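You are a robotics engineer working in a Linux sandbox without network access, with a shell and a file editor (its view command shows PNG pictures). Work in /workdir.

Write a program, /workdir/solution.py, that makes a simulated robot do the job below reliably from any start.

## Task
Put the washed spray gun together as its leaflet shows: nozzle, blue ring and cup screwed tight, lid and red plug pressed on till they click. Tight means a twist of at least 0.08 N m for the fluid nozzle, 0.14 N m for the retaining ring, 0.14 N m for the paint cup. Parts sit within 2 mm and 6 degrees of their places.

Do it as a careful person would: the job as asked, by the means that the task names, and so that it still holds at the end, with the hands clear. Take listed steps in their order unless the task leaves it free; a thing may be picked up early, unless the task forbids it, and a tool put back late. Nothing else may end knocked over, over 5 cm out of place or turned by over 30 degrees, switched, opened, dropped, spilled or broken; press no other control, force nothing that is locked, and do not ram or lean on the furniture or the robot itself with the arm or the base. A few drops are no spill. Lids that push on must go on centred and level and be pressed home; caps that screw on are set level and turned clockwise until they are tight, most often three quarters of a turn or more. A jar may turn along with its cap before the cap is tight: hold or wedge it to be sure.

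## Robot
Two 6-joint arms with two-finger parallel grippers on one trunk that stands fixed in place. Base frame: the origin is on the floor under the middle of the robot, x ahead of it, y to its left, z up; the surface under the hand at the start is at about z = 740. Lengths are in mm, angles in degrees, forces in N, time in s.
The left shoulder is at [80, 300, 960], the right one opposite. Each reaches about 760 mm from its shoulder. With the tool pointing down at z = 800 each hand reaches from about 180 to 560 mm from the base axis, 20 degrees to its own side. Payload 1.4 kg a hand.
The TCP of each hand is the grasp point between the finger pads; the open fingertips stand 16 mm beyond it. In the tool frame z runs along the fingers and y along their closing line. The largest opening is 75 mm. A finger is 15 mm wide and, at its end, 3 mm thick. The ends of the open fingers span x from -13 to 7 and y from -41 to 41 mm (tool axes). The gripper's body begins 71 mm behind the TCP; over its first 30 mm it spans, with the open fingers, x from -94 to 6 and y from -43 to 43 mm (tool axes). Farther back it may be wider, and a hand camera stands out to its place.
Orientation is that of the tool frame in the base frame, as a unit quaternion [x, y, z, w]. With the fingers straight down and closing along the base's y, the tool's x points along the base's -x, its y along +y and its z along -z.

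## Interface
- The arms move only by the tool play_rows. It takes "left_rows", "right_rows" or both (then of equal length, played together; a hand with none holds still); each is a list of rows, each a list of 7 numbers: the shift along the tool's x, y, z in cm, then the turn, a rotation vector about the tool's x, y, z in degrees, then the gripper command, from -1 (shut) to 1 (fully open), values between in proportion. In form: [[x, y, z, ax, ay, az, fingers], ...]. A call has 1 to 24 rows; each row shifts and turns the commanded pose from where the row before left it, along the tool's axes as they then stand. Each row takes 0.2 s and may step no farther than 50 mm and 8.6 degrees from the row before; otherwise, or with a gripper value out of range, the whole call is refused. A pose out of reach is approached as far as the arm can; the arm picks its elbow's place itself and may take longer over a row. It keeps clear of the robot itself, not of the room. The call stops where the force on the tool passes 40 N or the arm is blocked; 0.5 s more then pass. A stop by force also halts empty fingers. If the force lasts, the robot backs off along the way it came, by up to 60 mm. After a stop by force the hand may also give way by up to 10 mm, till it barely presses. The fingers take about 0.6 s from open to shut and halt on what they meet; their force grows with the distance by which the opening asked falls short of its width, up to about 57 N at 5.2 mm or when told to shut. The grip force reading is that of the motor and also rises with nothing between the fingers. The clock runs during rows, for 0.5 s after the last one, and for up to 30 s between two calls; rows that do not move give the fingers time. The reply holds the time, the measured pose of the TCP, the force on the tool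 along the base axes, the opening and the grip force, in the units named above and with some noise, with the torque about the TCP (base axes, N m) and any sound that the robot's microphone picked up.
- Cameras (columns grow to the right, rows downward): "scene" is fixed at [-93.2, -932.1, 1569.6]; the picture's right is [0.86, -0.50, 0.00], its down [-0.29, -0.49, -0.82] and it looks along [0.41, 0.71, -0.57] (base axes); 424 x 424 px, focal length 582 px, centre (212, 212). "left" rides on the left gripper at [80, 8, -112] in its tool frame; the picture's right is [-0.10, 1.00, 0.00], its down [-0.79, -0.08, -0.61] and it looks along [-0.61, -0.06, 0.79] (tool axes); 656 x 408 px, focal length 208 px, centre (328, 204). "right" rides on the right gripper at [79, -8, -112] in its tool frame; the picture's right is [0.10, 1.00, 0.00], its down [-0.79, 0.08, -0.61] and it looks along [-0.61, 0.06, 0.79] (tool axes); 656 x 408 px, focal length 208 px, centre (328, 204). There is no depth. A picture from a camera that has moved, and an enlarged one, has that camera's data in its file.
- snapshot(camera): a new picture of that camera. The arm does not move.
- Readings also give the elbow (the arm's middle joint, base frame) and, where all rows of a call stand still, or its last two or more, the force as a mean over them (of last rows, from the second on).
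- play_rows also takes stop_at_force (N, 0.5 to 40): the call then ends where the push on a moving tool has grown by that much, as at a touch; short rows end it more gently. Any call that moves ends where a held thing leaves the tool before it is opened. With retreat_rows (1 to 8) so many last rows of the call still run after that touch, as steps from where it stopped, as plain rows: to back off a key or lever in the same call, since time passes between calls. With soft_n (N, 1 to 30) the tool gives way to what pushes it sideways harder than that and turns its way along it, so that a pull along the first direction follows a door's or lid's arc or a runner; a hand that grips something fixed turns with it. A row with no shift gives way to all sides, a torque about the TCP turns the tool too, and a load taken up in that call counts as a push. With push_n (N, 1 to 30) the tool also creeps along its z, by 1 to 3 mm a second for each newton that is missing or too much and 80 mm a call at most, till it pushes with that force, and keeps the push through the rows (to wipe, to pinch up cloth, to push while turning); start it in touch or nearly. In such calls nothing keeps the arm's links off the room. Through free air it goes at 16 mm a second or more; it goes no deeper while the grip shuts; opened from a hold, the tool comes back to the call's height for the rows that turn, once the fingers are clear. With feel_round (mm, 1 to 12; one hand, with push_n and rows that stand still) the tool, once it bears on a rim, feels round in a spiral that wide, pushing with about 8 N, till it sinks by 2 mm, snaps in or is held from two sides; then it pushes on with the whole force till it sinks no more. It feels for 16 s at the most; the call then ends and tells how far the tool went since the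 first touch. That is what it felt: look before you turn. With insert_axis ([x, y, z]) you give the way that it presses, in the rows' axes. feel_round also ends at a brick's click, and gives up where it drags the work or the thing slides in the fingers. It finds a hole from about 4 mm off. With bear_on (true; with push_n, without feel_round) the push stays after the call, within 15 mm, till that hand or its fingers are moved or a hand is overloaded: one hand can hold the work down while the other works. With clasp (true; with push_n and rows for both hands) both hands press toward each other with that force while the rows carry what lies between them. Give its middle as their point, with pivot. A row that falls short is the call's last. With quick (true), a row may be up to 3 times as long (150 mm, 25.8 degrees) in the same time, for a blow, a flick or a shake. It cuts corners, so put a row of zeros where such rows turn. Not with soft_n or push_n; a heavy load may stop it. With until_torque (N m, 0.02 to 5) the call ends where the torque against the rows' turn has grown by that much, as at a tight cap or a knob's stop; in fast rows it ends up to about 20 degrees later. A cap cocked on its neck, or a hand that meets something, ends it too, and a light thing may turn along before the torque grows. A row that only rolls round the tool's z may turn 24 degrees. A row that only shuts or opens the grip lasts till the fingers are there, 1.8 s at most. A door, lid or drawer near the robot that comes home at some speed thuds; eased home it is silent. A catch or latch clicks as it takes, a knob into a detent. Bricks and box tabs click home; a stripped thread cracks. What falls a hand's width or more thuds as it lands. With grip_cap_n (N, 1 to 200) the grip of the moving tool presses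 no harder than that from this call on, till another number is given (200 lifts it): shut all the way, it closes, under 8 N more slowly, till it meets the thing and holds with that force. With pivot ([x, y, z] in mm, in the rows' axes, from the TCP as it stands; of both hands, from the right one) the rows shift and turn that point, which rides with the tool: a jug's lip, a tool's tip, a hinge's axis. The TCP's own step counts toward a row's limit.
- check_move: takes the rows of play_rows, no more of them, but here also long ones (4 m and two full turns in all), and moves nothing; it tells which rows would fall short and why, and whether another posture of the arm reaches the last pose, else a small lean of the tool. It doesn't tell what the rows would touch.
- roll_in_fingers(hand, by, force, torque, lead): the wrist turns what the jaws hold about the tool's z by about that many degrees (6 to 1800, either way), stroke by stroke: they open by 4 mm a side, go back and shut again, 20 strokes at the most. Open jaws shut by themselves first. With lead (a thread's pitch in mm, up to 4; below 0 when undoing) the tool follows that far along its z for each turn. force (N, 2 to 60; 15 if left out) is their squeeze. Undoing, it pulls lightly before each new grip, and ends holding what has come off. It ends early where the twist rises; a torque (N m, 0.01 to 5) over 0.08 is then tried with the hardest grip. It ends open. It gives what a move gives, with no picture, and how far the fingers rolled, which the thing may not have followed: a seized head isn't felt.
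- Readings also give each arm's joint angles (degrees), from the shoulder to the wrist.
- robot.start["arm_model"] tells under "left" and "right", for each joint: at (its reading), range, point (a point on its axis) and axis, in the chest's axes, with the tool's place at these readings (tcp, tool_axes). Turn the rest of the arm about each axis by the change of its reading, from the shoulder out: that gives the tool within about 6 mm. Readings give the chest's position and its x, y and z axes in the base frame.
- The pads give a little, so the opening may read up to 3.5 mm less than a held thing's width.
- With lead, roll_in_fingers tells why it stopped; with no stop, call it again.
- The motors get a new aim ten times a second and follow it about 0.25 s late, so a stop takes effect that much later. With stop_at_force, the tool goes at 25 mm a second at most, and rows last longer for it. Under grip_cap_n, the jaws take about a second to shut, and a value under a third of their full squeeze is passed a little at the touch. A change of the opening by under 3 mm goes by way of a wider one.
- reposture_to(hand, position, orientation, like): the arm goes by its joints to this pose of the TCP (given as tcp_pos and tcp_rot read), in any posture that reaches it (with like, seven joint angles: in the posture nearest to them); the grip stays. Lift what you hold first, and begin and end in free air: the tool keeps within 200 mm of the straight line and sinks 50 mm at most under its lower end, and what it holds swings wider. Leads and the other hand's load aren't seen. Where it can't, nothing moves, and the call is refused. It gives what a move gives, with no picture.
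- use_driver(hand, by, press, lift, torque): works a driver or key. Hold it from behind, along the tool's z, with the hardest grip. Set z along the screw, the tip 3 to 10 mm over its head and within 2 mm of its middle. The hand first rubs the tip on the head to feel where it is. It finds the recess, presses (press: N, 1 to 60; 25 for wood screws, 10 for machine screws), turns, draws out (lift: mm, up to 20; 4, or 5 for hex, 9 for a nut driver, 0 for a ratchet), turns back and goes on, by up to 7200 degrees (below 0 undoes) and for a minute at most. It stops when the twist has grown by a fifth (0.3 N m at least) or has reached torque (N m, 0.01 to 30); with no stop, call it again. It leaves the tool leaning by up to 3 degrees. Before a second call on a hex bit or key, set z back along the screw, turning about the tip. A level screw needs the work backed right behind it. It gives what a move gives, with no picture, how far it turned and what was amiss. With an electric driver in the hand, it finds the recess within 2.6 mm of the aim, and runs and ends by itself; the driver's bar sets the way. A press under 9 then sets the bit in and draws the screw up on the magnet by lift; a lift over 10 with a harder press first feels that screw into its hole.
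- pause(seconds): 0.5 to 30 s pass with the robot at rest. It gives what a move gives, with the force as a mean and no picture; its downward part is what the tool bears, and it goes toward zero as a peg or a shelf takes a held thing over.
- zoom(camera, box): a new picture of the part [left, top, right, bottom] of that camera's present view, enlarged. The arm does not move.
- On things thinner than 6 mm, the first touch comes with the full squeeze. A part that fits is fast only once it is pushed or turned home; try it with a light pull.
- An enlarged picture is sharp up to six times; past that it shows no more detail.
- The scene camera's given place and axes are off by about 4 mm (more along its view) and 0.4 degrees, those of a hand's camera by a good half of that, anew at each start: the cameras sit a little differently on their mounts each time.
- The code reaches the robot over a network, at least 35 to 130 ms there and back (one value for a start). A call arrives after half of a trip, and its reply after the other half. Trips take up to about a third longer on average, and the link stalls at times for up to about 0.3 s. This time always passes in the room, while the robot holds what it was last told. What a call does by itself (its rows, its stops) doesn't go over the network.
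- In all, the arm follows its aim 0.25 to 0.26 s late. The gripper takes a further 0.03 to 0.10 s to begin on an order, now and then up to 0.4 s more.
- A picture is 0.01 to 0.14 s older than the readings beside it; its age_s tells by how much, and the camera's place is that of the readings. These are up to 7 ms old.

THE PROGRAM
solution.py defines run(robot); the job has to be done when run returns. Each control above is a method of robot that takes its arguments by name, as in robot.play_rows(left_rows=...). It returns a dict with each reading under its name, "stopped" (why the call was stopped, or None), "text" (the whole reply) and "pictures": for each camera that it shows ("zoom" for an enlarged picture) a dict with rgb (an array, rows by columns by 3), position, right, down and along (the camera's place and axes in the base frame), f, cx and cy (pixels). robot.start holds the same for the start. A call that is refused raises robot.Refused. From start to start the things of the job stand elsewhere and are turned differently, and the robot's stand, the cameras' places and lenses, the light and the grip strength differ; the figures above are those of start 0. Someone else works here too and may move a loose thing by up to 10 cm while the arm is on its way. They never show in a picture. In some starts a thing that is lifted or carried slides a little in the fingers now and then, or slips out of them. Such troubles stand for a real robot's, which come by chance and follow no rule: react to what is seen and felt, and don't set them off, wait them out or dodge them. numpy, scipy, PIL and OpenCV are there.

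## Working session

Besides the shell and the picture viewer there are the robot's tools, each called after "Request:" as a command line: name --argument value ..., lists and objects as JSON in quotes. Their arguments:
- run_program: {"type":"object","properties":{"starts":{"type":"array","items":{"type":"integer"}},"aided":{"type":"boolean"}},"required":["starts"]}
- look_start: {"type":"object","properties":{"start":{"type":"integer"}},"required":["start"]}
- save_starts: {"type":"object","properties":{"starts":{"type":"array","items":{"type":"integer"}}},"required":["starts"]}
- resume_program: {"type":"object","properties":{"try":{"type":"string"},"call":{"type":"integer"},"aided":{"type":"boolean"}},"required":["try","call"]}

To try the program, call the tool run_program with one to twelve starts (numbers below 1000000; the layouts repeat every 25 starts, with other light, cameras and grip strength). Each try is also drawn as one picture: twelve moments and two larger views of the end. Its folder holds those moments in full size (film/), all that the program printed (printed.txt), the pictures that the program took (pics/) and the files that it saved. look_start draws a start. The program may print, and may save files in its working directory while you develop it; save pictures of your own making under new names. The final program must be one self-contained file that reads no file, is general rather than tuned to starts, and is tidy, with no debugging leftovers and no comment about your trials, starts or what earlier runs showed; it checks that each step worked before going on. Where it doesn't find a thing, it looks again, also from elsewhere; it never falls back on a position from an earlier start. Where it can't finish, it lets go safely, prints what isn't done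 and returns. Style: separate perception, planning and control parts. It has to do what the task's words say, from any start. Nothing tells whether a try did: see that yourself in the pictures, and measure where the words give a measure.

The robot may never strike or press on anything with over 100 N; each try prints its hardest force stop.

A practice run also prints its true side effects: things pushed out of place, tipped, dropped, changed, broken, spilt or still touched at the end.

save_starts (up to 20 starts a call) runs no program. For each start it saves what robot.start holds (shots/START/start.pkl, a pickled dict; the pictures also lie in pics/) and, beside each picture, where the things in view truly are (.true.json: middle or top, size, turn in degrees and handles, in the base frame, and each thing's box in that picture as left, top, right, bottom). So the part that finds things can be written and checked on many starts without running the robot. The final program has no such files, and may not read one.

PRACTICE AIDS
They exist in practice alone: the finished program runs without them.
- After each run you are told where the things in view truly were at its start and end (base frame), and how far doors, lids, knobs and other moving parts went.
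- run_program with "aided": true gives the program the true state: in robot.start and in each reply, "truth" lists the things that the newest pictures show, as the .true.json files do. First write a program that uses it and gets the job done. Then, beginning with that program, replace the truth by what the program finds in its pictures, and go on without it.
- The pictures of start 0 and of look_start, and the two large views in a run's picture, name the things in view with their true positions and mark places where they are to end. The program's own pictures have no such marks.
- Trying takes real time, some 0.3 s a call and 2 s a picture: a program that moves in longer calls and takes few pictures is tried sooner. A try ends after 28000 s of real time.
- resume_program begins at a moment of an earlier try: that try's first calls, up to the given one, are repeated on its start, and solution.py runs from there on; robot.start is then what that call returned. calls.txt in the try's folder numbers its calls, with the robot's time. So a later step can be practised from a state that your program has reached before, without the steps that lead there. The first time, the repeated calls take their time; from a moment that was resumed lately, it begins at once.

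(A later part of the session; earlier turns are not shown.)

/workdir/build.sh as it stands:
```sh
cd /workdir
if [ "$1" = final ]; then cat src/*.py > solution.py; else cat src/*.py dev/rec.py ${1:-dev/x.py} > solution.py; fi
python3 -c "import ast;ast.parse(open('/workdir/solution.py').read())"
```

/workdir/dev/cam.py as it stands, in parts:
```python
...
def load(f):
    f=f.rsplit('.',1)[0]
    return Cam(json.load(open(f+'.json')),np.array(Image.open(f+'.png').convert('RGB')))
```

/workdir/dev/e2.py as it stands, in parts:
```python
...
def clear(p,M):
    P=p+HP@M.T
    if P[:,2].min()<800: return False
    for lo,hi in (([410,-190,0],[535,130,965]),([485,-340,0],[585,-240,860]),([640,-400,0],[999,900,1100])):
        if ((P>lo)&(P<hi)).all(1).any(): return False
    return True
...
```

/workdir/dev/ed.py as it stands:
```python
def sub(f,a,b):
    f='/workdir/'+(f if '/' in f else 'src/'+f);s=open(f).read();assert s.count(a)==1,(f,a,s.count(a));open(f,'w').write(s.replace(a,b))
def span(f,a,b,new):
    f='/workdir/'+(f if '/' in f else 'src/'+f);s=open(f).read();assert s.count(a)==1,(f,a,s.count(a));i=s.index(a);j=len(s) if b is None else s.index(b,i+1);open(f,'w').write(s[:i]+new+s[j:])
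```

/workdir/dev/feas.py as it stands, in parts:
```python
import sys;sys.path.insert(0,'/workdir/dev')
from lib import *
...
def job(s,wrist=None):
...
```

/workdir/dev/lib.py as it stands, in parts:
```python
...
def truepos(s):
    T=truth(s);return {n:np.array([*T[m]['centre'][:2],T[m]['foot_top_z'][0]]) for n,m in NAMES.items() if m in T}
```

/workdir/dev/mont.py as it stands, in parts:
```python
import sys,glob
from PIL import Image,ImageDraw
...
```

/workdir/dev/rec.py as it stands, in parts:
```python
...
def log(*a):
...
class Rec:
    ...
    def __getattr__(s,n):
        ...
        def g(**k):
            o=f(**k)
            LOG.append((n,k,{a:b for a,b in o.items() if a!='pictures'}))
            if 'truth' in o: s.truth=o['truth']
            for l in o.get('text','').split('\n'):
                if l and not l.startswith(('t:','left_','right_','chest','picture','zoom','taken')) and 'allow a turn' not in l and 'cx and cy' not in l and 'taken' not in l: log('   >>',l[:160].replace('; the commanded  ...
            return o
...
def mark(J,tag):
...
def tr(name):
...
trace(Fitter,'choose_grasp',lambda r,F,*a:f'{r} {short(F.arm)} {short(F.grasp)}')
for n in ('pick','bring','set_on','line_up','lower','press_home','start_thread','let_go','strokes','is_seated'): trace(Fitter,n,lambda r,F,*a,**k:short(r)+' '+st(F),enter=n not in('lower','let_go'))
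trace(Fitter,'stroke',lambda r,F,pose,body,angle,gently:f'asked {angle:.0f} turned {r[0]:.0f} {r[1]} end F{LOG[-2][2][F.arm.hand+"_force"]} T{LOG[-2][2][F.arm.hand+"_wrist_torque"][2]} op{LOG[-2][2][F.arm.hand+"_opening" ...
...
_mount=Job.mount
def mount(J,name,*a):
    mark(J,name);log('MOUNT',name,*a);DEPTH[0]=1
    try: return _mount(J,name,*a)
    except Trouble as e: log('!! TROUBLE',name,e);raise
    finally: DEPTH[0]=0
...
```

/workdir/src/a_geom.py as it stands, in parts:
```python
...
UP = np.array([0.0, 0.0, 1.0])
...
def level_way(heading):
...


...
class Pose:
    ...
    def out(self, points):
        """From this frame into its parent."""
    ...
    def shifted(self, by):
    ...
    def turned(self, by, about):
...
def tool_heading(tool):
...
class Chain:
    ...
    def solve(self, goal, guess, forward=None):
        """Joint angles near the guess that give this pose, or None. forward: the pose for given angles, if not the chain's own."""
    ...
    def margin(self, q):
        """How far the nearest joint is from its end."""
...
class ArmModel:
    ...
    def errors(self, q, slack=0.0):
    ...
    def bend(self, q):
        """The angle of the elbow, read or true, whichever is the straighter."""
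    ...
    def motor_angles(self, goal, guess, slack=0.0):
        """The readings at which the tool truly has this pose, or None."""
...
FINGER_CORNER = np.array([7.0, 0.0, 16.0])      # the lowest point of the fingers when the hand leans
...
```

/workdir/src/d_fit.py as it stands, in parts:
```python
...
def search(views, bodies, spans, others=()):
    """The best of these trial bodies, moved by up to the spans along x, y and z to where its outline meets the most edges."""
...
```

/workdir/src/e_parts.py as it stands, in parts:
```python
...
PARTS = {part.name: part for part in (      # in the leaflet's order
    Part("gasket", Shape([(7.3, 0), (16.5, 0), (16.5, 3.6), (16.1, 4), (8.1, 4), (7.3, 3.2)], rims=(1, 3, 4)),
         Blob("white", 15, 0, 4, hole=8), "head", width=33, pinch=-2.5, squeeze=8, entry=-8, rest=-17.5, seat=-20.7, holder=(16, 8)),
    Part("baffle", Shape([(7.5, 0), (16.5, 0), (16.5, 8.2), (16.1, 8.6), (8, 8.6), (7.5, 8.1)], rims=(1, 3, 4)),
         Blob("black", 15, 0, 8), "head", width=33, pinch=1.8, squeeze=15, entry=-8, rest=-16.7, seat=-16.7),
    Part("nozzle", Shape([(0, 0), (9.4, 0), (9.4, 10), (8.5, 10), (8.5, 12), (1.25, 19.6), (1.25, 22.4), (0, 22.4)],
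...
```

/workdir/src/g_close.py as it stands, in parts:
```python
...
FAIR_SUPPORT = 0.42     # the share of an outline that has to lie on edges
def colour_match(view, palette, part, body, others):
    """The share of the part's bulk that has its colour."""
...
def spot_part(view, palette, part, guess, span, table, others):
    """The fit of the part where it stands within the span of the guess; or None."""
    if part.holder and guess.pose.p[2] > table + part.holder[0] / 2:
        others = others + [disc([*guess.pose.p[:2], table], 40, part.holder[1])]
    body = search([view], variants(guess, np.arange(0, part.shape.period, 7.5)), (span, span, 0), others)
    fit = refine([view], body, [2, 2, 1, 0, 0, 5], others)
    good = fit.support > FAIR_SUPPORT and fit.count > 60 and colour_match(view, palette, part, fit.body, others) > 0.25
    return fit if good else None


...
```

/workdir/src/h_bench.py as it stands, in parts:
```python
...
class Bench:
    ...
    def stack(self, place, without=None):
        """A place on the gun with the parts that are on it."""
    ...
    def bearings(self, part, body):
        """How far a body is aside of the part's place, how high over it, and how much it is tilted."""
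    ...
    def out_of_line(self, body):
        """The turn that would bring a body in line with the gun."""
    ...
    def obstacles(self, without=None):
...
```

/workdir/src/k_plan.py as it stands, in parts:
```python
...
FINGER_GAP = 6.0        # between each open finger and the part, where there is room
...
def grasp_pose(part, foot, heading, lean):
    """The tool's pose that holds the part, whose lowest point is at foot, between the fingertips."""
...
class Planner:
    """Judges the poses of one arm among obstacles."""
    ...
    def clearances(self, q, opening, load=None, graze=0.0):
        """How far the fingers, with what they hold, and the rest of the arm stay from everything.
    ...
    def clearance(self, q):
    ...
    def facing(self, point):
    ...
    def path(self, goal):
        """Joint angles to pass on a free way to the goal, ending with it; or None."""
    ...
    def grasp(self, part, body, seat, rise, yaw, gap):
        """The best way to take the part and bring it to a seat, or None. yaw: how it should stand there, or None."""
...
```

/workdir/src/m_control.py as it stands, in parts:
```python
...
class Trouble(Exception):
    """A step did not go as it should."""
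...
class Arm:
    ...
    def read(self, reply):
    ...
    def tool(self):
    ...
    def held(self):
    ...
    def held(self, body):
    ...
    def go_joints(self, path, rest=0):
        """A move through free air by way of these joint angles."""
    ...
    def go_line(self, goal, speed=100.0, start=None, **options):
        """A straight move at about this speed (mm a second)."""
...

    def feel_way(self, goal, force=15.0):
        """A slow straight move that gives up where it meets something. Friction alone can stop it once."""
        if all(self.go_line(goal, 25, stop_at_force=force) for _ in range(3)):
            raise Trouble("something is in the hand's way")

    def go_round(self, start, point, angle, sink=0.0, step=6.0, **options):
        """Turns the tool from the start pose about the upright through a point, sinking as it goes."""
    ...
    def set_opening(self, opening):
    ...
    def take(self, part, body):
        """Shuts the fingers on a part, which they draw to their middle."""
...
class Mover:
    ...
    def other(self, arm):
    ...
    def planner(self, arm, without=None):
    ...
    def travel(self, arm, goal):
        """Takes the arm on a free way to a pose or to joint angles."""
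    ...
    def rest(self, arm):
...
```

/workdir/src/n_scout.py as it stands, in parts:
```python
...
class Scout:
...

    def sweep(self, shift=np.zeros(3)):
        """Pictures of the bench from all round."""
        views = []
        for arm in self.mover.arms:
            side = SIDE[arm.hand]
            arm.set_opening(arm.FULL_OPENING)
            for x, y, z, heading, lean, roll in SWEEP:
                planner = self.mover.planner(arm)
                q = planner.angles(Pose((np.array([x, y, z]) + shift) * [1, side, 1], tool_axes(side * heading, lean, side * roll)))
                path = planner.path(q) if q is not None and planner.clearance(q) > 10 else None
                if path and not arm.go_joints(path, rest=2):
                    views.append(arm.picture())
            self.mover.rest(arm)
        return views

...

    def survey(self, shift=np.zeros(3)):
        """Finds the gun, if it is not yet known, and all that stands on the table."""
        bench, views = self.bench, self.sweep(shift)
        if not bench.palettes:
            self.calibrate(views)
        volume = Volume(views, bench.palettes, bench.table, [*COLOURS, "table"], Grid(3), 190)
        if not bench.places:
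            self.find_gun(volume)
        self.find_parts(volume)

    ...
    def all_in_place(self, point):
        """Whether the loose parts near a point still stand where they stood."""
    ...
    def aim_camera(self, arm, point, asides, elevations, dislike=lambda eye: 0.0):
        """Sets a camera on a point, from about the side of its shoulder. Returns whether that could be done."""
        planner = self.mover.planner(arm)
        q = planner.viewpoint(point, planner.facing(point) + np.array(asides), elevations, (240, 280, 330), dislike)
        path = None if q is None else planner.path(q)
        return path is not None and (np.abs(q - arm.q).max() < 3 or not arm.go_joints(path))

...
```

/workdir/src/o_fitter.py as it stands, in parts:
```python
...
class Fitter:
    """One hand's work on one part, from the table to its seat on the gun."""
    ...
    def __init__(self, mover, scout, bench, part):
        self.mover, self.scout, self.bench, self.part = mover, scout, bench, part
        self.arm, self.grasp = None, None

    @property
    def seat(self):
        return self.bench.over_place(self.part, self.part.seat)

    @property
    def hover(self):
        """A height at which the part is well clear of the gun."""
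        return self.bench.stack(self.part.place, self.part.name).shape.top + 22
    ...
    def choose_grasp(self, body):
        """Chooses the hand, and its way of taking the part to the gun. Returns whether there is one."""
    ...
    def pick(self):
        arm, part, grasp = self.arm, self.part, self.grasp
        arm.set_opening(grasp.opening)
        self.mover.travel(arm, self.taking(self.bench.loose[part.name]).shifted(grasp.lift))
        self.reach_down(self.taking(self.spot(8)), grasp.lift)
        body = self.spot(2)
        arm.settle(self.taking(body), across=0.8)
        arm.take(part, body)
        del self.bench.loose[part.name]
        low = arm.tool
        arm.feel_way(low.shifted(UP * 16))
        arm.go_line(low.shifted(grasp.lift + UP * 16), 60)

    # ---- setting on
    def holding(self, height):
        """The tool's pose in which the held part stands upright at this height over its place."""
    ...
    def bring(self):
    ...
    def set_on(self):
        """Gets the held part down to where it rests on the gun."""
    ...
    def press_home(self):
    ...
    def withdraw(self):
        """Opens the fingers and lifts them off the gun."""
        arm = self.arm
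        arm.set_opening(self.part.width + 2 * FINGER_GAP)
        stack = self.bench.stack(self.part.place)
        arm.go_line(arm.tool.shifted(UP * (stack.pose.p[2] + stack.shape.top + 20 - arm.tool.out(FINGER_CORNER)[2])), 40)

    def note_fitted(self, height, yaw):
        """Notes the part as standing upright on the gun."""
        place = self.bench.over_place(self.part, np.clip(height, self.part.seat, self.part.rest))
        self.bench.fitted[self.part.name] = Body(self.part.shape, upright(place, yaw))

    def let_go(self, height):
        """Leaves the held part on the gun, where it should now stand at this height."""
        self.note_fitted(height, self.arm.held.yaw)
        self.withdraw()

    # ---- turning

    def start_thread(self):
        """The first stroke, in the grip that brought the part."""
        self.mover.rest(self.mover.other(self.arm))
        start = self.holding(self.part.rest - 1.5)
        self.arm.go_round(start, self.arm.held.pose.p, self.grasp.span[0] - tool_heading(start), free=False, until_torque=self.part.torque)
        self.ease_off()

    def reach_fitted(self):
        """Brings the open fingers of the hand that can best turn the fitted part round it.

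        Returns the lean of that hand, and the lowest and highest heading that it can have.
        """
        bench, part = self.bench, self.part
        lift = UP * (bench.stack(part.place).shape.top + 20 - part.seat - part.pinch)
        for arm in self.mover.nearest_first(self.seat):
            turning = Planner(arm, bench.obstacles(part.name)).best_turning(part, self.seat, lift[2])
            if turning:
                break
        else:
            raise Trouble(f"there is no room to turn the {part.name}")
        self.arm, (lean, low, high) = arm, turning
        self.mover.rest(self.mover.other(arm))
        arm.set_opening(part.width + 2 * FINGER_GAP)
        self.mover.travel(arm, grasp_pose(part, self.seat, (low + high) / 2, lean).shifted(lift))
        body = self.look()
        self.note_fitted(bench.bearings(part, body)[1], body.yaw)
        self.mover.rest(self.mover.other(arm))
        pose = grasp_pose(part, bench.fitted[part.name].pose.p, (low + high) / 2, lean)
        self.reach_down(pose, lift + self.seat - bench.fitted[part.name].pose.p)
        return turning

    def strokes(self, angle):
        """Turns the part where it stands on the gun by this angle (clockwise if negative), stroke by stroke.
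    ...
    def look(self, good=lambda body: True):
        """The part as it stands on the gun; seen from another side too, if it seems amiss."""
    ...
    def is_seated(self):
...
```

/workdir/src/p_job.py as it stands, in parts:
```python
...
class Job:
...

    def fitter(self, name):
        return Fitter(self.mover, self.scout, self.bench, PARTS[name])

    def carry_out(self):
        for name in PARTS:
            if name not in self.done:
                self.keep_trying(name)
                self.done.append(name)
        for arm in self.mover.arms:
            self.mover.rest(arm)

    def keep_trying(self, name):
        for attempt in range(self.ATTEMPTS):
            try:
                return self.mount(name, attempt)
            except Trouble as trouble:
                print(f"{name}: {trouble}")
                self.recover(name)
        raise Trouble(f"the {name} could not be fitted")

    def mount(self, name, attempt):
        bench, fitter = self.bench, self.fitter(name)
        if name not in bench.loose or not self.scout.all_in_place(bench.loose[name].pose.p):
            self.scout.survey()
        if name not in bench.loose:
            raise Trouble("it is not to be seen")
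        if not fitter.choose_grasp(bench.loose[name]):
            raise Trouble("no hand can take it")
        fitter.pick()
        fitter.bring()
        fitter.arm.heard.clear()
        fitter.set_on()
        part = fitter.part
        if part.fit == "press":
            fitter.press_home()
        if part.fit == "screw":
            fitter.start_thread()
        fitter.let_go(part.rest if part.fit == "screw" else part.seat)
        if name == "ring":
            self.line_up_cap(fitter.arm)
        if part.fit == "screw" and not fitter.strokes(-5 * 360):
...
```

View /tmp/m.png

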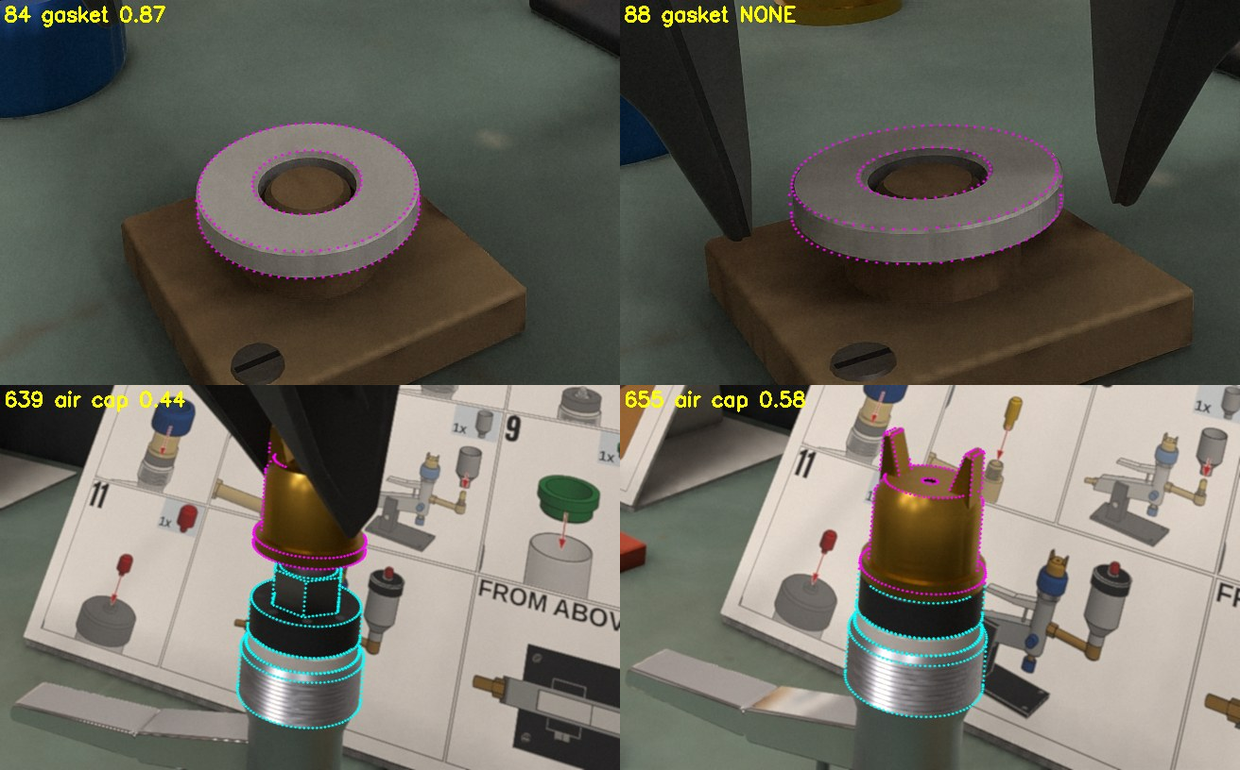

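```bash
cd /workdir && python3 - <<'E'
import sys;sys.path.insert(0,'dev')
from lib import *
D=pickle.load(open('runs/033_start0/log.pkl','rb'))
for i in (540,541,542,543,544):
    n,k,r=D['log'][i-1]
    print(i,r['t'],r['stopped'],r.get('heard'),[(t['name'],t['centre'],t['tilt']) for t in r.get('truth',[]) if t['name']=='air cap'])
print(D['log'][540][2]['text'])
print(D['log'][540][1])
E
grep -n "air cap" runs/033_start0/log.txt | awk '$2>=599 && $2<=626' | cut -c1-200
```

```text
540 848.2 None None [('air cap', [608.0, 91.0, 825.0], 1)]
541 850.6 stopped in row 8 (left hand): the held thing left the tool; the commanded pose is now the measured one None [('air cap', [593.0, 60.0, 757.0], 0)]
542 851.7 None None [('air cap', [593.0, 60.0, 757.0], 0)]
543 853.5 None None [('air cap', [593.0, 60.0, 757.0], 0)]
544 857.3 None None [('air cap', [593.0, 60.0, 757.0], 0)]
t: 850.6
left_tcp_pos: [538.4, -20.0, 971.9]
left_tcp_rot: [0.257, 0.882, -0.133, 0.372]
left_force: [3.3, -1.2, 0.3]
left_wrist_torque: [0.0, 0.01, 0.0]
left_opening: 10.9
left_gripper_force: 0.0
left_joint angles: [33.1, 37.0, 0.0, 67.1, 29.3, 87.9, 1.4]
left_elbow: [209.9, 202.0, 1171.0]
right_tcp_pos: [306.0, -335.6, 1006.4]
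right_tcp_rot: [0.048, 0.966, -0.005, 0.255]
right_force: [0.5, 0.2, 0.8]
right_wrist_torque: [-0.02, 0.0, 0.01]
right_opening: 31.2
right_gripper_force: 0.1
right_joint angles: [-9.5, -22.4, 0.0, 118.6, 54.5, 87.3, -3.0]
right_elbow: [-19.9, -287.1, 1203.9]
left joints allow a turn about the tool's z of: [120.0, -120.0]
chest position: [-0.1, -0.1, 959.9]
chest axes: [[1.0, 0.0, -0.0001], [0.0, 1.0, 0.0], [0.0001, 0.0, 1.0]]
stopped in row 8 (left hand): the held thing left the tool; the commanded pose is now the measured one
{'left_rows': [[-0.96, -0.95, -0.3, -0.25, 0.26, -0.62, -1.0], [-1.85, -1.98, -0.71, -0.53, 0.45, -1.24, -1.0], [-2.13, -2.58, -1.14, -0.71, 0.42, -1.53, -1.0], [-1.88, -2.68, -1.4, -0.74, 0.26, -1.53, -1.0], [-1.65, -2.71, -1.67, -0.75, 0.08, -1.53, -1.0], [-1.38, -2.71, -1.92, -0.75, -0.08, -1.54, -1.0], [-1.14, -2.64, -2.16, -0.73, -0.24, -1.55, -1.0], [-0.9, -2.54, -2.37, -0.69, -0.41, -1.57, -1.0], [-0.55, -1.92, -2.04, -0.5, -0.43, -1.28, -1.0], [-0.22, -0.92, -1.06, -0.24, -0.26, -0.65, -1.0], [1.68, 0.11, 1.75, -0.02, -0.14, -0.11, -1.0], [1.94, 0.21, 1.55, -0.01, -0.15, -0.12, -1.0]]}
285: 603    spot_part: air cap left guess [587.79  58.54 733.99] -> [ 0.74  1.39 -0.76] y80 s0.60 n400 c0.79 TRUE 593 60 740 y-101 t0
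302: 618   spot_part: air cap left guess [588.52  59.93 733.23] -> [-0.71 -2.55  0.26] y79 s0.57 n395 c0.77 TRUE 593 60 740 y-101 t0
303: 624   spot_part: air cap left guess [587.81  57.37 733.5 ] -> [ 0.5  -0.22  0.88] y80 s0.51 n388 c0.74 TRUE 593 60 740 y-101 t0
```

```bash
cd /workdir && cat > /tmp/r.py <<'E'
import sys;sys.path.insert(0,'/workdir/dev')
from feas import *
import gzip
d=pickle.load(gzip.open('/workdir/runs/033_start3/mark_191.pkl','rb'))
for a in d['arms']: print(a['hand'],a['params'])
J=job(3);b=J.bench
arm=J.mover.arms[0];arm.model.params=d['arms'][0]['params']
part=PARTS['ring'];foot=b.loose['ring'].pose.p
P=Planner(arm,b.obstacles('ring'))
for pinch in (4,10):
  for lean in range(35,61,5):
    pose=grasp_pose(replace(part,pinch=pinch),foot,P.facing(foot),lean)
    q=arm.chain.solve(pose,np.array([-P.facing(foot),50,60,0,70,0.]),lambda q:arm.model.tool(q))
    q0=arm.chain.solve(pose,np.array([-P.facing(foot),50,60,0,70,0.]))
    print(pinch,lean,q0,q,None if q is None else (arm.model.errors(q),P.clearances(q,56)))
print(arm.chain.range, arm.chain.home.points)
E
python3 /tmp/r.py; for s in 0 1 2 3 4 5 6 7 8 9 10 11; do python3 - $s <<'E'
import sys;sys.path.insert(0,'/workdir/dev')
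from lib import *
s=int(sys.argv[1]);T=truepos(s);print(s,' '.join('%s %d,%d(%d)'%(n[:3],*p[:2],min(np.hypot(p[0]-80,p[1]-300),np.hypot(p[0]-80,p[1]+300))) for n,p in T.items() if n in('baffle','nozzle','air cap','ring','strainer','lid')))
E
done
```

```text
left [-0.45  0.19  0.16 -6.07 -1.27 -1.2   0.04  0.03  0.25  0.12 -0.64 -1.81 -0.7   0.21 -1.63  0.03  0.01  0.14  0.04]
right [-0.26  0.86  0.01  0.85  0.39  4.33  0.03  0.05  0.29  0.1  -5.15  0.78  3.06 -2.06  0.84  0.77 -0.2   0.09  0.01]
4 35 None None None
4 40 None None None
4 45 [14.9  82.25 29.3  23.45 90.    0.  ] None None
4 50 [14.9  74.64 48.09  7.27 90.    0.  ] None None
4 55 [14.9  71.23 58.89 -5.13 90.    0.  ] None None
4 60 [ 14.9   69.61  66.65 -16.26  90.     0.  ] [14.56 78.04 47.91 -1.81 90.62  0.75] (array([  0.34,  -8.43,  18.75, -14.46,  -0.62,  -0.75]), (np.float64(3.99965401663826), np.float64(-20.685145340120243)))
10 35 None None None
10 40 None None None
10 45 [14.9  81.62 29.21 24.17 90.    0.  ] None None
10 50 [14.9  73.9  48.17  7.93 90.    0.  ] None None
10 55 [14.9  70.43 59.07 -4.5  90.    0.  ] None None
10 60 [ 14.9   68.74  66.91 -15.66  90.     0.  ] [14.56 77.04 48.51 -1.41 90.61  0.75] (array([  0.34,  -8.3 ,  18.41, -14.25,  -0.62,  -0.75]), (np.float64(9.999556625418109), np.float64(-14.685001855248515)))
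[[-148.  173.]
 [ -88.  118.]
 [   2.  175.]
 [ -88.   88.]
 [   2.  178.]
 [-118.  118.]] [[  60.   300.   919.1]
 [  80.   300.   960. ]
 [ 200.   300.2 1195.2]
 [ 442.8  300.5 1126.7]
 [ 482.   300.5 1052.5]
 [ 442.3  300.4 1017.4]]
0 baf 368,195(306) noz 651,167(586) air 609,91(568) rin 553,162(492) str 372,-153(326) lid 330,-319(250)
1 baf 381,163(330) noz 511,225(437) air 569,129(518) rin 605,232(529) str 331,-219(263) lid 360,-335(282)
2 baf 342,75(345) noz 523,252(445) air 520,122(474) rin 608,123(556) str 411,-245(335) lid 331,-303(251)
3 baf 424,82(407) noz 506,139(455) air 565,119(517) rin 714,126(657) str 409,-179(350) lid 333,-321(253)
4 baf 348,183(292) noz 599,182(532) air 605,106(559) rin 522,114(479) str 421,-142(375) lid 384,-254(307)
5 baf 340,205(276) noz 535,191(467) air 631,118(580) rin 543,133(492) str 331,-146(294) lid 421,-319(341)
6 baf 402,216(332) noz 401,138(359) air 533,145(478) rin 659,169(593) str 419,-193(355) lid 319,-276(240)
7 baf 327,80(330) noz 638,217(564) air 571,16(567) rin 533,119(487) str 336,-120(312) lid 334,-257(257)
8 baf 534,171(471) noz 644,211(570) air 640,114(590) rin 555,106(513) str 446,-241(370) lid 439,-341(361)
9 baf 570,238(493) noz 631,105(584) air 399,63(397) rin 560,92(523) str 349,-157(304) lid 374,-293(294)
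10 baf 515,227(441) noz 384,234(311) air 645,102(598) rin 577,223(502) str 406,-243(330) lid 442,-325(362)
11 baf 577,155(517) noz 437,90(414) air 529,95(493) rin 637,198(566) str 357,-142(318) lid 322,-270(243)
```

```bash
cd /workdir && cat > /tmp/e.py <<'E'
import sys;sys.path.insert(0,'/workdir/dev')
from ed import *
# colour test only where the place is in doubt
sub('g_close.py','''    good = fit.support > FAIR_SUPPORT and fit.count > 60 and colour_match(view, palette, part, fit.body, others) > 0.25
    return fit if good else None''','''    if fit.support < FAIR_SUPPORT or fit.count < 60:
        return None
    return fit if span < 4 or colour_match(view, palette, part, fit.body, others) > 0.25 else None''')
sub('m_control.py','''    def feel_way(self, goal, force=15.0):''','''    def lift(self, height, speed=40.0):
        """Raises the tool by this height; where that is out of reach, it also draws back."""
        for slant in (0.0, 0.4, 0.8, 1.5):
            goal = self.tool.shifted(height * (UP - slant * level_way(tool_heading(self.tool))))
            q = self.model.motor_angles(goal, self.q)
            if q is not None and self.chain.margin(q) > 2 and self.model.bend(q) > 30:
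                break
        self.go_line(goal, speed)

    def feel_way(self, goal, force=15.0):''')
sub('n_scout.py','''        return path is not None and (np.abs(q - arm.q).max() < 3 or not arm.go_joints(path))''',
'''        if path is not None and np.abs(q - arm.q).max() > 3:
            arm.go_joints(path)
        return path is not None and np.abs(q - arm.q).max() < 10''')
sub('o_fitter.py','''        self.arm, self.grasp = None, None

''','''        self.arm, self.grasp = None, None
        self.origin = None      # the tool's pose where it took the part from the table
        self.turned = 0.0       # how far the part has been screwed on

    @property
    def holds(self):
        return self.arm is not None and self.arm.load is not None

''')
sub('o_fitter.py','''        low = arm.tool
        arm.feel_way(low.shifted(UP * 16))
        arm.go_line(low.shifted(grasp.lift + UP * 16), 60)
''','''        self.origin = arm.tool
        arm.feel_way(self.origin.shifted(UP * 16))
        arm.go_line(self.origin.shifted(grasp.lift + UP * 16), 60)

    def put_back(self):
        """Sets the held part down where it was taken from."""
        arm = self.arm
        arm.model.trim = np.zeros(3)
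        self.mover.travel(arm, self.origin.shifted(UP * 40))
        arm.go_line(self.origin, 20, stop_at_force=10)
        arm.set_opening(self.part.width + 2 * FINGER_GAP)
        arm.lift(self.part.shape.top + 20)

    def take_off(self):
        """Takes the part from the gun again."""
        if self.turned:
            self.strokes(self.turned + 60)
        lean, low, high = self.reach_fitted()
        self.grasp = replace(self.grasp, lean=lean, put=(low + high) / 2, span=(low, high))
        self.arm.take(self.part, self.bench.fitted[self.part.name])
        if self.arm.go_line(self.holding(self.hover), 15, stop_at_force=20):
            self.withdraw()
            raise Trouble(f"the {self.part.name} does not come off")
        del self.bench.fitted[self.part.name]
        self.turned = 0.0
''')
sub('o_fitter.py','''        arm.go_line(arm.tool.shifted(UP * (stack.pose.p[2] + stack.shape.top + 20 - arm.tool.out(FINGER_CORNER)[2])), 40)''',
'''        arm.lift(stack.pose.p[2] + stack.shape.top + 20 - arm.tool.out(FINGER_CORNER)[2])''')
sub('o_fitter.py','''        self.arm.go_round(start, self.arm.held.pose.p, self.grasp.span[0] - tool_heading(start), free=False, until_torque=self.part.torque)
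''','''        self.turned = tool_heading(start) - self.grasp.span[0]
        self.arm.go_round(start, self.arm.held.pose.p, -self.turned, free=False, until_torque=self.part.torque)
''')
sub('o_fitter.py','''        body = self.look()
        self.note_fitted(bench.bearings(part, body)[1], body.yaw)
''','''        bench.fitted[part.name] = body = self.look()
        if bench.bearings(part, body)[1] < part.rest + 2:
            self.note_fitted(bench.bearings(part, body)[1], body.yaw)
''')
sub('o_fitter.py','''        self.withdraw()
        return resisted == 2
''','''        self.withdraw()
        self.mover.travel(arm, arm.tool.turned(UP * ((low + high) / 2 - tool_heading(arm.tool)), self.seat))
        return resisted == 2
''')
sub('o_fitter.py','''        arm.set_opening(part.width + 2 * FINGER_GAP)
        self.note_fitted(height + lead''','''        self.turned = max(self.turned - screwed * turned, 0.0)
        arm.set_opening(part.width + 2 * FINGER_GAP)
        self.note_fitted(height + lead''')
sub('o_fitter.py','''    # ---- turning
''','''    def put_on(self):
        """Gets the held part onto the gun, and lets go of it."""
        part = self.part
        self.bring()
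        self.arm.heard.clear()
        self.set_on()
        if part.fit == "press":
            self.press_home()
        if part.fit == "screw":
            self.start_thread()
        self.let_go(part.rest if part.fit == "screw" else part.seat)

    # ---- turning
''')
span('p_job.py','    def fitter(self, name):',None,'''    def fitter(self, name):
        return Fitter(self.mover, self.scout, self.bench, PARTS[name])

    def carry_out(self):
        for name in PARTS:
            if name not in self.done:
                if not self.keep_trying(self.fitter(name)):
                    break
                self.done.append(name)
        self.clear_hands()

    def keep_trying(self, fitter):
        """Returns whether the part could be fitted; if not, the hand is empty."""
        for attempt in range(self.ATTEMPTS):
            try:
                if attempt:
                    self.recover(fitter)
                self.mount(fitter, attempt)
                return True
            except Trouble as trouble:
                print(f"{fitter.part.name}: {trouble}")
        if fitter.holds:
            fitter.put_back()
        return False

    def mount(self, fitter, attempt):
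        """Takes the part from wherever it is to its seat."""
        name = fitter.part.name
        if not fitter.holds and name not in self.bench.fitted:
            self.fetch(fitter, attempt)
        if fitter.holds:
            fitter.put_on()
        if name == "ring":
            self.line_up_cap(fitter.arm)
        tight = fitter.part.fit != "screw" or fitter.strokes(-5 * 360)
        if not (tight and fitter.is_seated()):
            fitter.take_off()
            raise Trouble("it did not get to its seat")
        if name in ("air cap", "ring"):
            self.line_up_cap(fitter.arm)

    def fetch(self, fitter, attempt):
        bench, name = self.bench, fitter.part.name
        if name not in bench.loose or not self.scout.all_in_place(bench.loose[name].pose.p):
            self.scout.survey(attempt)
        if name not in bench.loose:
            raise Trouble("it is not to be seen")
        if not fitter.choose_grasp(bench.loose[name]):
            raise Trouble("no hand can take it")
        fitter.pick()

    def line_up_cap(self, arm):
        fitter = self.fitter("air cap")
        fitter.arm, fitter.part = arm, replace(fitter.part, pinch=14)
        for _ in range(4):
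            if not fitter.is_seated():
                raise Trouble("the air cap is not seated")
            angle = self.bench.out_of_line(self.bench.fitted["air cap"])
            if abs(angle) < 2.5:
                return
            fitter.strokes(angle)
        raise Trouble("the air cap does not stay in line")

    def clear_hands(self):
        for arm in self.mover.arms:
            if self.mover.planner(arm).clearance(arm.q) < 10:
                arm.set_opening(arm.opening + 10)
                arm.lift(40)
        for arm in self.mover.arms:
            self.mover.rest(arm)

    def recover(self, fitter):
        """After some trouble: gets the hands into free air, and forgets what may no longer be so."""
        if fitter.holds:
            if fitter.height < fitter.hover - 10:
                fitter.arm.lift(25, 20)
            self.mover.rest(self.mover.other(fitter.arm))
            return
        self.clear_hands()
        self.bench.loose.pop(fitter.part.name, None)


def run(robot):
    Job(robot).carry_out()
''')
sub('n_scout.py','''    def survey(self, shift=np.zeros(3)):
        """Finds the gun, if it is not yet known, and all that stands on the table."""
        bench, views = self.bench, self.sweep(shift)''','''    def survey(self, attempt):
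        """Finds the gun, if it is not yet known, and all that stands on the table; at each attempt from other places."""
        bench, views = self.bench, self.sweep(min(attempt, 1) * 25 * level_way(140 * attempt))''')
sub('n_scout.py','def sweep(self, shift=np.zeros(3)):','def sweep(self, shift):')
sub('dev/rec.py','''def mount(J,name,*a):
    mark(J,name);log('MOUNT',name,*a);DEPTH[0]=1
    try: return _mount(J,name,*a)''','''def mount(J,F,*a):
    name=F.part.name
    if not F.holds: mark(J,name)
    log('MOUNT',name,*a);DEPTH[0]=1
    try: return _mount(J,F,*a)''')
sub('dev/rec.py',"for n in ('pick','bring',","for n in ('take_off','put_back','pick','bring',")
sub('dev/rec.py','''            if 'truth' in o: s.truth=o['truth']
''','''            if 'truth' in o: s.truth=o['truth']
            if 'left the tool' in o.get('text',''): log('EVENT slip',[tr(n) for n in PARTS if n not in CUR['J'].done][:1])
''')
E
python3 /tmp/e.py && sh build.sh && cat > dev/summ.py <<'E'
import sys,glob,re
for r in sorted(glob.glob(f'/workdir/runs/{int(sys.argv[1]):03d}_*'),key=lambda r:int(re.findall(r'\d+',r)[-1])):
    try: L=open(r+'/log.txt').read().split('\n')
    except Exception: print(r,'no log');continue
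    print('==',r.split('/')[-1],[l for l in L if ' END ' in l][-1:][0][:18] if any(' END ' in l for l in L) else 'no end')
    for l in L:
        if re.search('TROUBLE|EVENT|Error|>> (?!stopped in row \d+ \(\w+ hand\): the torque|heard: snap)',l): print('   ',re.sub(' +',' ',l)[:150])
E
```

```text
(no output)
```

Request:
run_program --starts '[2,4,5,6,7,8,9,10,11,25,26,28]' --aided true

```text
start 2: the simulator could not run this start; take another

start 4: the program did not end by itself; ended at 87 s after 52 calls; force stops 0; side effects: none; picture: runs/034_start4/film.png
truly, at the start (base frame, mm): head gasket middle [455.0, 142.0, 758.0], turned -90.0 degrees; air baffle middle [348.0, 183.0, 744.0], turned -57.0 degrees; air cap middle [605.0, 106.0, 757.0], turned -63.0 degrees; stick filter middle [535.0, -235.0, 765.0], turned -90.0 degrees; paint strainer middle [421.0, -142.0, 750.0], turned -103.0 degrees; fluid nozzle middle [599.0, 182.0, 751.0], turned -74.0 degrees; retaining ring middle [522.0, 114.0, 752.0], turned -119.0 degrees; paint cup middle [535.0, -290.0, 790.0], turned -90.0 degrees; cup lid middle [384.0, -254.0, 751.0], turned -95.0 degrees; vent plug middle [620.0, -225.0, 755.0], turned -90.0 degrees; holly diamond middle [500.0, 300.0, 746.0], turned -7.0 degrees; walnut diamond middle [495.0, 370.0, 746.0], turned 5.0 degrees; walnut diamond middle [610.0, 300.0, 746.0], turned 3.0 degrees; holly diamond middle [605.0, 370.0, 746.0], turned -4.0 degrees; padauk square middle [705.0, 295.0, 746.0], turned -95.0 degrees; candle stand top middle [590.0, 545.0, 753.0], turned -90.0 degrees
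truly, at the end (base frame, mm): head gasket middle [455.0, 142.0, 758.0], turned -90.0 degrees; air baffle middle [348.0, 183.0, 744.0], turned -57.0 degrees; air cap middle [605.0, 106.0, 757.0], turned -63.0 degrees; stick filter middle [535.0, -235.0, 765.0], turned -90.0 degrees; paint strainer middle [421.0, -142.0, 750.0], turned -103.0 degrees; fluid nozzle middle [599.0, 182.0, 751.0], turned -74.0 degrees; retaining ring middle [522.0, 114.0, 752.0], turned -119.0 degrees; paint cup middle [535.0, -290.0, 790.0], turned -90.0 degrees; cup lid middle [384.0, -254.0, 751.0], turned -95.0 degrees; vent plug middle [620.0, -225.0, 755.0], turned -90.0 degrees; walnut diamond middle [495.0, 370.0, 746.0], turned 5.0 degrees; holly diamond middle [500.0, 300.0, 746.0], turned -7.0 degrees; holly diamond middle [605.0, 370.0, 746.0], turned -4.0 degrees; walnut diamond middle [610.0, 300.0, 746.0], turned 3.0 degrees; candle stand top middle [590.0, 545.0, 753.0], turned -90.0 degrees

start 5: the program ran to its end; ended at 1300 s after 764 calls; force stops 0; side effects: none; picture: runs/034_start5/film.png
truly, at the start (base frame, mm): head gasket middle [455.0, 142.0, 758.0], turned -90.0 degrees; air baffle middle [340.0, 205.0, 744.0], turned -130.0 degrees; air cap middle [631.0, 118.0, 757.0], turned -99.0 degrees; stick filter middle [535.0, -235.0, 765.0], turned -90.0 degrees; paint strainer middle [331.0, -146.0, 750.0], turned -88.0 degrees; fluid nozzle middle [535.0, 191.0, 751.0], turned -117.0 degrees; retaining ring middle [543.0, 133.0, 752.0], turned -122.0 degrees; paint cup middle [535.0, -290.0, 790.0], turned -90.0 degrees; cup lid middle [421.0, -319.0, 751.0], turned -80.0 degrees; vent plug middle [620.0, -225.0, 755.0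], turned -90.0 degrees; holly diamond middle [500.0, 300.0, 746.0], turned -7.0 degrees; walnut diamond middle [495.0, 370.0, 746.0], turned 5.0 degrees; walnut diamond middle [610.0, 300.0, 746.0], turned 3.0 degrees; holly diamond middle [605.0, 370.0, 746.0], turned -4.0 degrees; padauk square middle [705.0, 295.0, 746.0], turned -95.0 degrees; candle stand top middle [590.0, 545.0, 753.0], turned -90.0 degrees
truly, at the end (base frame, mm): air cap middle [476.0, -60.0, 930.0], turned -89.0 degrees; fluid nozzle middle [475.0, -60.0, 925.0], turned -149.0 degrees; retaining ring middle [475.0, -60.0, 908.0], turned -129.0 degrees; paint cup middle [475.0, -145.0, 898.0], turned -70.0 degrees; cup lid middle [475.0, -145.0, 946.0], turned -56.0 degrees; vent plug middle [475.0, -145.0, 960.0], turned -79.0 degrees; walnut diamond middle [495.0, 370.0, 746.0], turned 5.0 degrees; holly diamond middle [500.0, 300.0, 746.0], turned -7.0 degrees; holly diamond middle [605.0, 370.0, 746.0], turned -4.0 degrees; walnut diamond middle [610.0, 300.0, 746.0], turned 3.0 degrees; candle stand top middle [590.0, 545.0, 753.0], turned -90.0 degrees
air cap: the air cap is not to be seen in the fingers
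air cap: the air cap is not to be seen in the fingers
done 10

start 6: the simulator could not run this start; take another

start 7: the simulator could not run this start; take another

start 8: the simulator could not run this start; take another

start 9: the program ran to its end; ended at 1314 s after 727 calls; force stops 0; side effects: none; picture: runs/034_start9/film.png
truly, at the start (base frame, mm): head gasket middle [455.0, 142.0, 758.0], turned -90.0 degrees; air baffle middle [570.0, 238.0, 744.0], turned -127.0 degrees; air cap middle [399.0, 63.0, 757.0], turned -109.0 degrees; stick filter middle [535.0, -235.0, 765.0], turned -90.0 degrees; paint strainer middle [349.0, -157.0, 750.0], turned -98.0 degrees; fluid nozzle middle [631.0, 105.0, 751.0], turned -61.0 degrees; retaining ring middle [560.0, 92.0, 752.0], turned -91.0 degrees; paint cup middle [535.0, -290.0, 790.0], turned -90.0 degrees; cup lid middle [374.0, -293.0, 751.0], turned -108.0 degrees; vent plug middle [620.0, -225.0, 755.0], turned -90.0 degrees; holly diamond middle [500.0, 300.0, 746.0], turned -7.0 degrees; walnut diamond middle [495.0, 370.0, 746.0], turned 5.0 degrees; walnut diamond middle [610.0, 300.0, 746.0], turned 3.0 degrees; holly diamond middle [605.0, 370.0, 746.0], turned -4.0 degrees; padauk square middle [705.0, 295.0, 746.0], turned -95.0 degrees; candle stand top middle [590.0, 545.0, 753.0], turned -90.0 degrees
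truly, at the end (base frame, mm): air baffle middle [475.0, -60.0, 908.0], turned -161.0 degrees; air cap middle [474.0, -60.0, 930.0], turned -89.0 degrees; fluid nozzle middle [475.0, -60.0, 925.0], turned -71.0 degrees; retaining ring middle [475.0, -60.0, 908.0], turned -79.0 degrees; paint cup middle [475.0, -145.0, 898.0], turned -85.0 degrees; cup lid middle [475.0, -145.0, 946.0], turned -88.0 degrees; vent plug middle [475.0, -145.0, 960.0], turned -78.0 degrees; walnut diamond middle [495.0, 370.0, 746.0], turned 5.0 degrees; holly diamond middle [500.0, 300.0, 746.0], turned -7.0 degrees; holly diamond middle [605.0, 370.0, 746.0], turned -4.0 degrees; walnut diamond middle [610.0, 300.0, 746.0], turned 3.0 degrees; candle stand top middle [590.0, 545.0, 753.0], turned -90.0 degrees
done 10

start 10: the simulator could not run this start; take another

start 11: the program ran to its end; ended at 454 s after 268 calls; force stops 0; side effects: none; picture: runs/034_start11/film.png
truly, at the start (base frame, mm): head gasket middle [455.0, 142.0, 758.0], turned -90.0 degrees; air baffle middle [577.0, 155.0, 744.0], turned -79.0 degrees; air cap middle [529.0, 95.0, 757.0], turned -55.0 degrees; stick filter middle [535.0, -235.0, 765.0], turned -90.0 degrees; paint strainer middle [357.0, -142.0, 750.0], turned -118.0 degrees; fluid nozzle middle [437.0, 90.0, 751.0], turned -121.0 degrees; retaining ring middle [637.0, 198.0, 752.0], turned -86.0 degrees; paint cup middle [535.0, -290.0, 790.0], turned -90.0 degrees; cup lid middle [322.0, -270.0, 751.0], turned -96.0 degrees; vent plug middle [620.0, -225.0, 755.0], turned -90.0 degrees; holly diamond middle [500.0, 300.0, 746.0], turned -7.0 degrees; walnut diamond middle [495.0, 370.0, 746.0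], turned 5.0 degrees; walnut diamond middle [610.0, 300.0, 746.0], turned 3.0 degrees; holly diamond middle [605.0, 370.0, 746.0], turned -4.0 degrees; padauk square middle [705.0, 295.0, 746.0], turned -95.0 degrees; candle stand top middle [590.0, 545.0, 753.0], turned -90.0 degrees
truly, at the end (base frame, mm): head gasket middle [475.0, -60.0, 902.0], turned -110.0 degrees; air baffle middle [475.0, -60.0, 908.0], turned -105.0 degrees; air cap middle [529.0, 95.0, 757.0], turned -55.0 degrees; stick filter middle [535.0, -235.0, 765.0], turned -90.0 degrees; paint strainer middle [357.0, -142.0, 750.0], turned -118.0 degrees; fluid nozzle middle [430.0, 75.0, 747.0], turned 55.0 degrees; retaining ring middle [637.0, 198.0, 752.0], turned -86.0 degrees; paint cup middle [535.0, -290.0, 790.0], turned -90.0 degrees; cup lid middle [322.0, -270.0, 751.0], turned -96.0 degrees; vent plug middle [620.0, -225.0, 755.0], turned -90.0 degrees; holly diamond middle [500.0, 300.0, 746.0], turned -7.0 degrees; walnut diamond middle [610.0, 300.0, 746.0], turned 3.0 degrees; walnut diamond middle [495.0, 370.0, 746.0], turned 5.0 degrees; holly diamond middle [605.0, 370.0, 746.0], turned -4.0 degrees; padauk square middle [705.0, 295.0, 746.0], turned -95.0 degrees; padauk square middle [705.0, 373.0, 746.0], turned -88.0 degrees
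nozzle: the part slipped out of the fingers
Refused: row 1 steps farther than a row can; nothing moved

done 2

start 25: the simulator could not run this start; take another

start 26: the program did not end by itself; ended at 82 s after 52 calls; force stops 0; side effects: none; picture: runs/034_start26/film.png
truly, at the start (base frame, mm): head gasket middle [455.0, 142.0, 758.0], turned -90.0 degrees; air baffle middle [381.0, 163.0, 744.0], turned -104.0 degrees; air cap middle [569.0, 129.0, 757.0], turned -80.0 degrees; stick filter middle [535.0, -235.0, 765.0], turned -90.0 degrees; paint strainer middle [331.0, -219.0, 750.0], turned -86.0 degrees; fluid nozzle middle [511.0, 225.0, 751.0], turned -83.0 degrees; retaining ring middle [605.0, 232.0, 752.0], turned -81.0 degrees; paint cup middle [535.0, -290.0, 790.0], turned -90.0 degrees; cup lid middle [360.0, -335.0, 751.0], turned -95.0 degrees; vent plug middle [620.0, -225.0, 755.0], turned -90.0 degrees; holly diamond middle [500.0, 300.0, 746.0], turned -7.0 degrees; walnut diamond middle [495.0, 370.0, 746.0], turned 5.0 degrees; walnut diamond middle [610.0, 300.0, 746.0], turned 3.0 degrees; holly diamond middle [605.0, 370.0, 746.0], turned -4.0 degrees; padauk square middle [705.0, 295.0, 746.0], turned -95.0 degrees; candle stand top middle [590.0, 545.0, 753.0], turned -90.0 degrees
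truly, at the end (base frame, mm): head gasket middle [455.0, 142.0, 758.0], turned -90.0 degrees; air cap middle [569.0, 129.0, 757.0], turned -80.0 degrees; stick filter middle [535.0, -235.0, 765.0], turned -90.0 degrees; paint strainer middle [331.0, -219.0, 750.0], turned -86.0 degrees; fluid nozzle middle [511.0, 225.0, 751.0], turned -83.0 degrees; retaining ring middle [605.0, 232.0, 752.0], turned -81.0 degrees; paint cup middle [535.0, -290.0, 790.0], turned -90.0 degrees; cup lid middle [360.0, -335.0, 751.0], turned -95.0 degrees; vent plug middle [620.0, -225.0, 755.0], turned -90.0 degrees; walnut diamond middle [495.0, 370.0, 746.0], turned 5.0 degrees; holly diamond middle [500.0, 300.0, 746.0], turned -7.0 degrees; holly diamond middle [605.0, 370.0, 746.0], turned -4.0 degrees; walnut diamond middle [610.0, 300.0, 746.0], turned 3.0 degrees; candle stand top middle [590.0, 545.0, 753.0], turned -90.0 degrees

start 28: the simulator could not run this start; take another
```

```bash
cd /workdir; python3 dev/summ.py 34; cat /sys/fs/cgroup/memory.events /sys/fs/cgroup/memory.peak /sys/fs/cgroup/memory.max 2>/dev/null; dmesg 2>/dev/null | tail -5; free -m; df -h /workdir | tail -1; ls runs/034_start4 runs/034_start2; cat runs/034_start4/printed.txt; du -sh runs
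```

```text
== 034_start2 no end
== 034_start4 no end
== 034_start5  764 END cpu 172 [
     300 !! TROUBLE air cap the air cap is not to be seen in the fingers
     312 !! TROUBLE air cap the air cap is not to be seen in the fingers
== 034_start6 no end
== 034_start7 no end
== 034_start8 no end
== 034_start9  727 END cpu 165 [
     383 >> right hand out of reach, approached as far as the arm can: row 14 (row 14: the arm would meet the other arm; short by 7.0 mm and 1.0 degrees)
== 034_start10 no end
== 034_start11  267 END cpu 109 [
     190 EVENT slip ['TRUE 430 75 733 y55 t124']
     190 >> stopped in row 6 (left hand): the held thing left the tool
     190 !! TROUBLE nozzle the part slipped out of the fingers
== 034_start25 no end
== 034_start26 no end
== 034_start28 no end
               total        used        free      shared  buff/cache   available
Mem:            3984         358        3484          13         365        3625
Swap:              0           0           0
/dev/vda        252G  2.6G   79G   4% /
runs/034_start2:
log.txt
mark_0.pkl
pics
printed.txt
solution.py

runs/034_start4:
calls.txt
film
film.png
log.txt
mark_0.pkl
pics
printed.txt
solution.py
1.2G	runs/workdir/dev/summ.py:7: SyntaxWarning: invalid escape sequence '\d'
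  if re.search('TROUBLE|EVENT|Error|>> (?!stopped in row \d+ \(\w+ hand\): the torque|heard: snap)',l): print('   ',re.sub(' +',' ',l)[:150])
```

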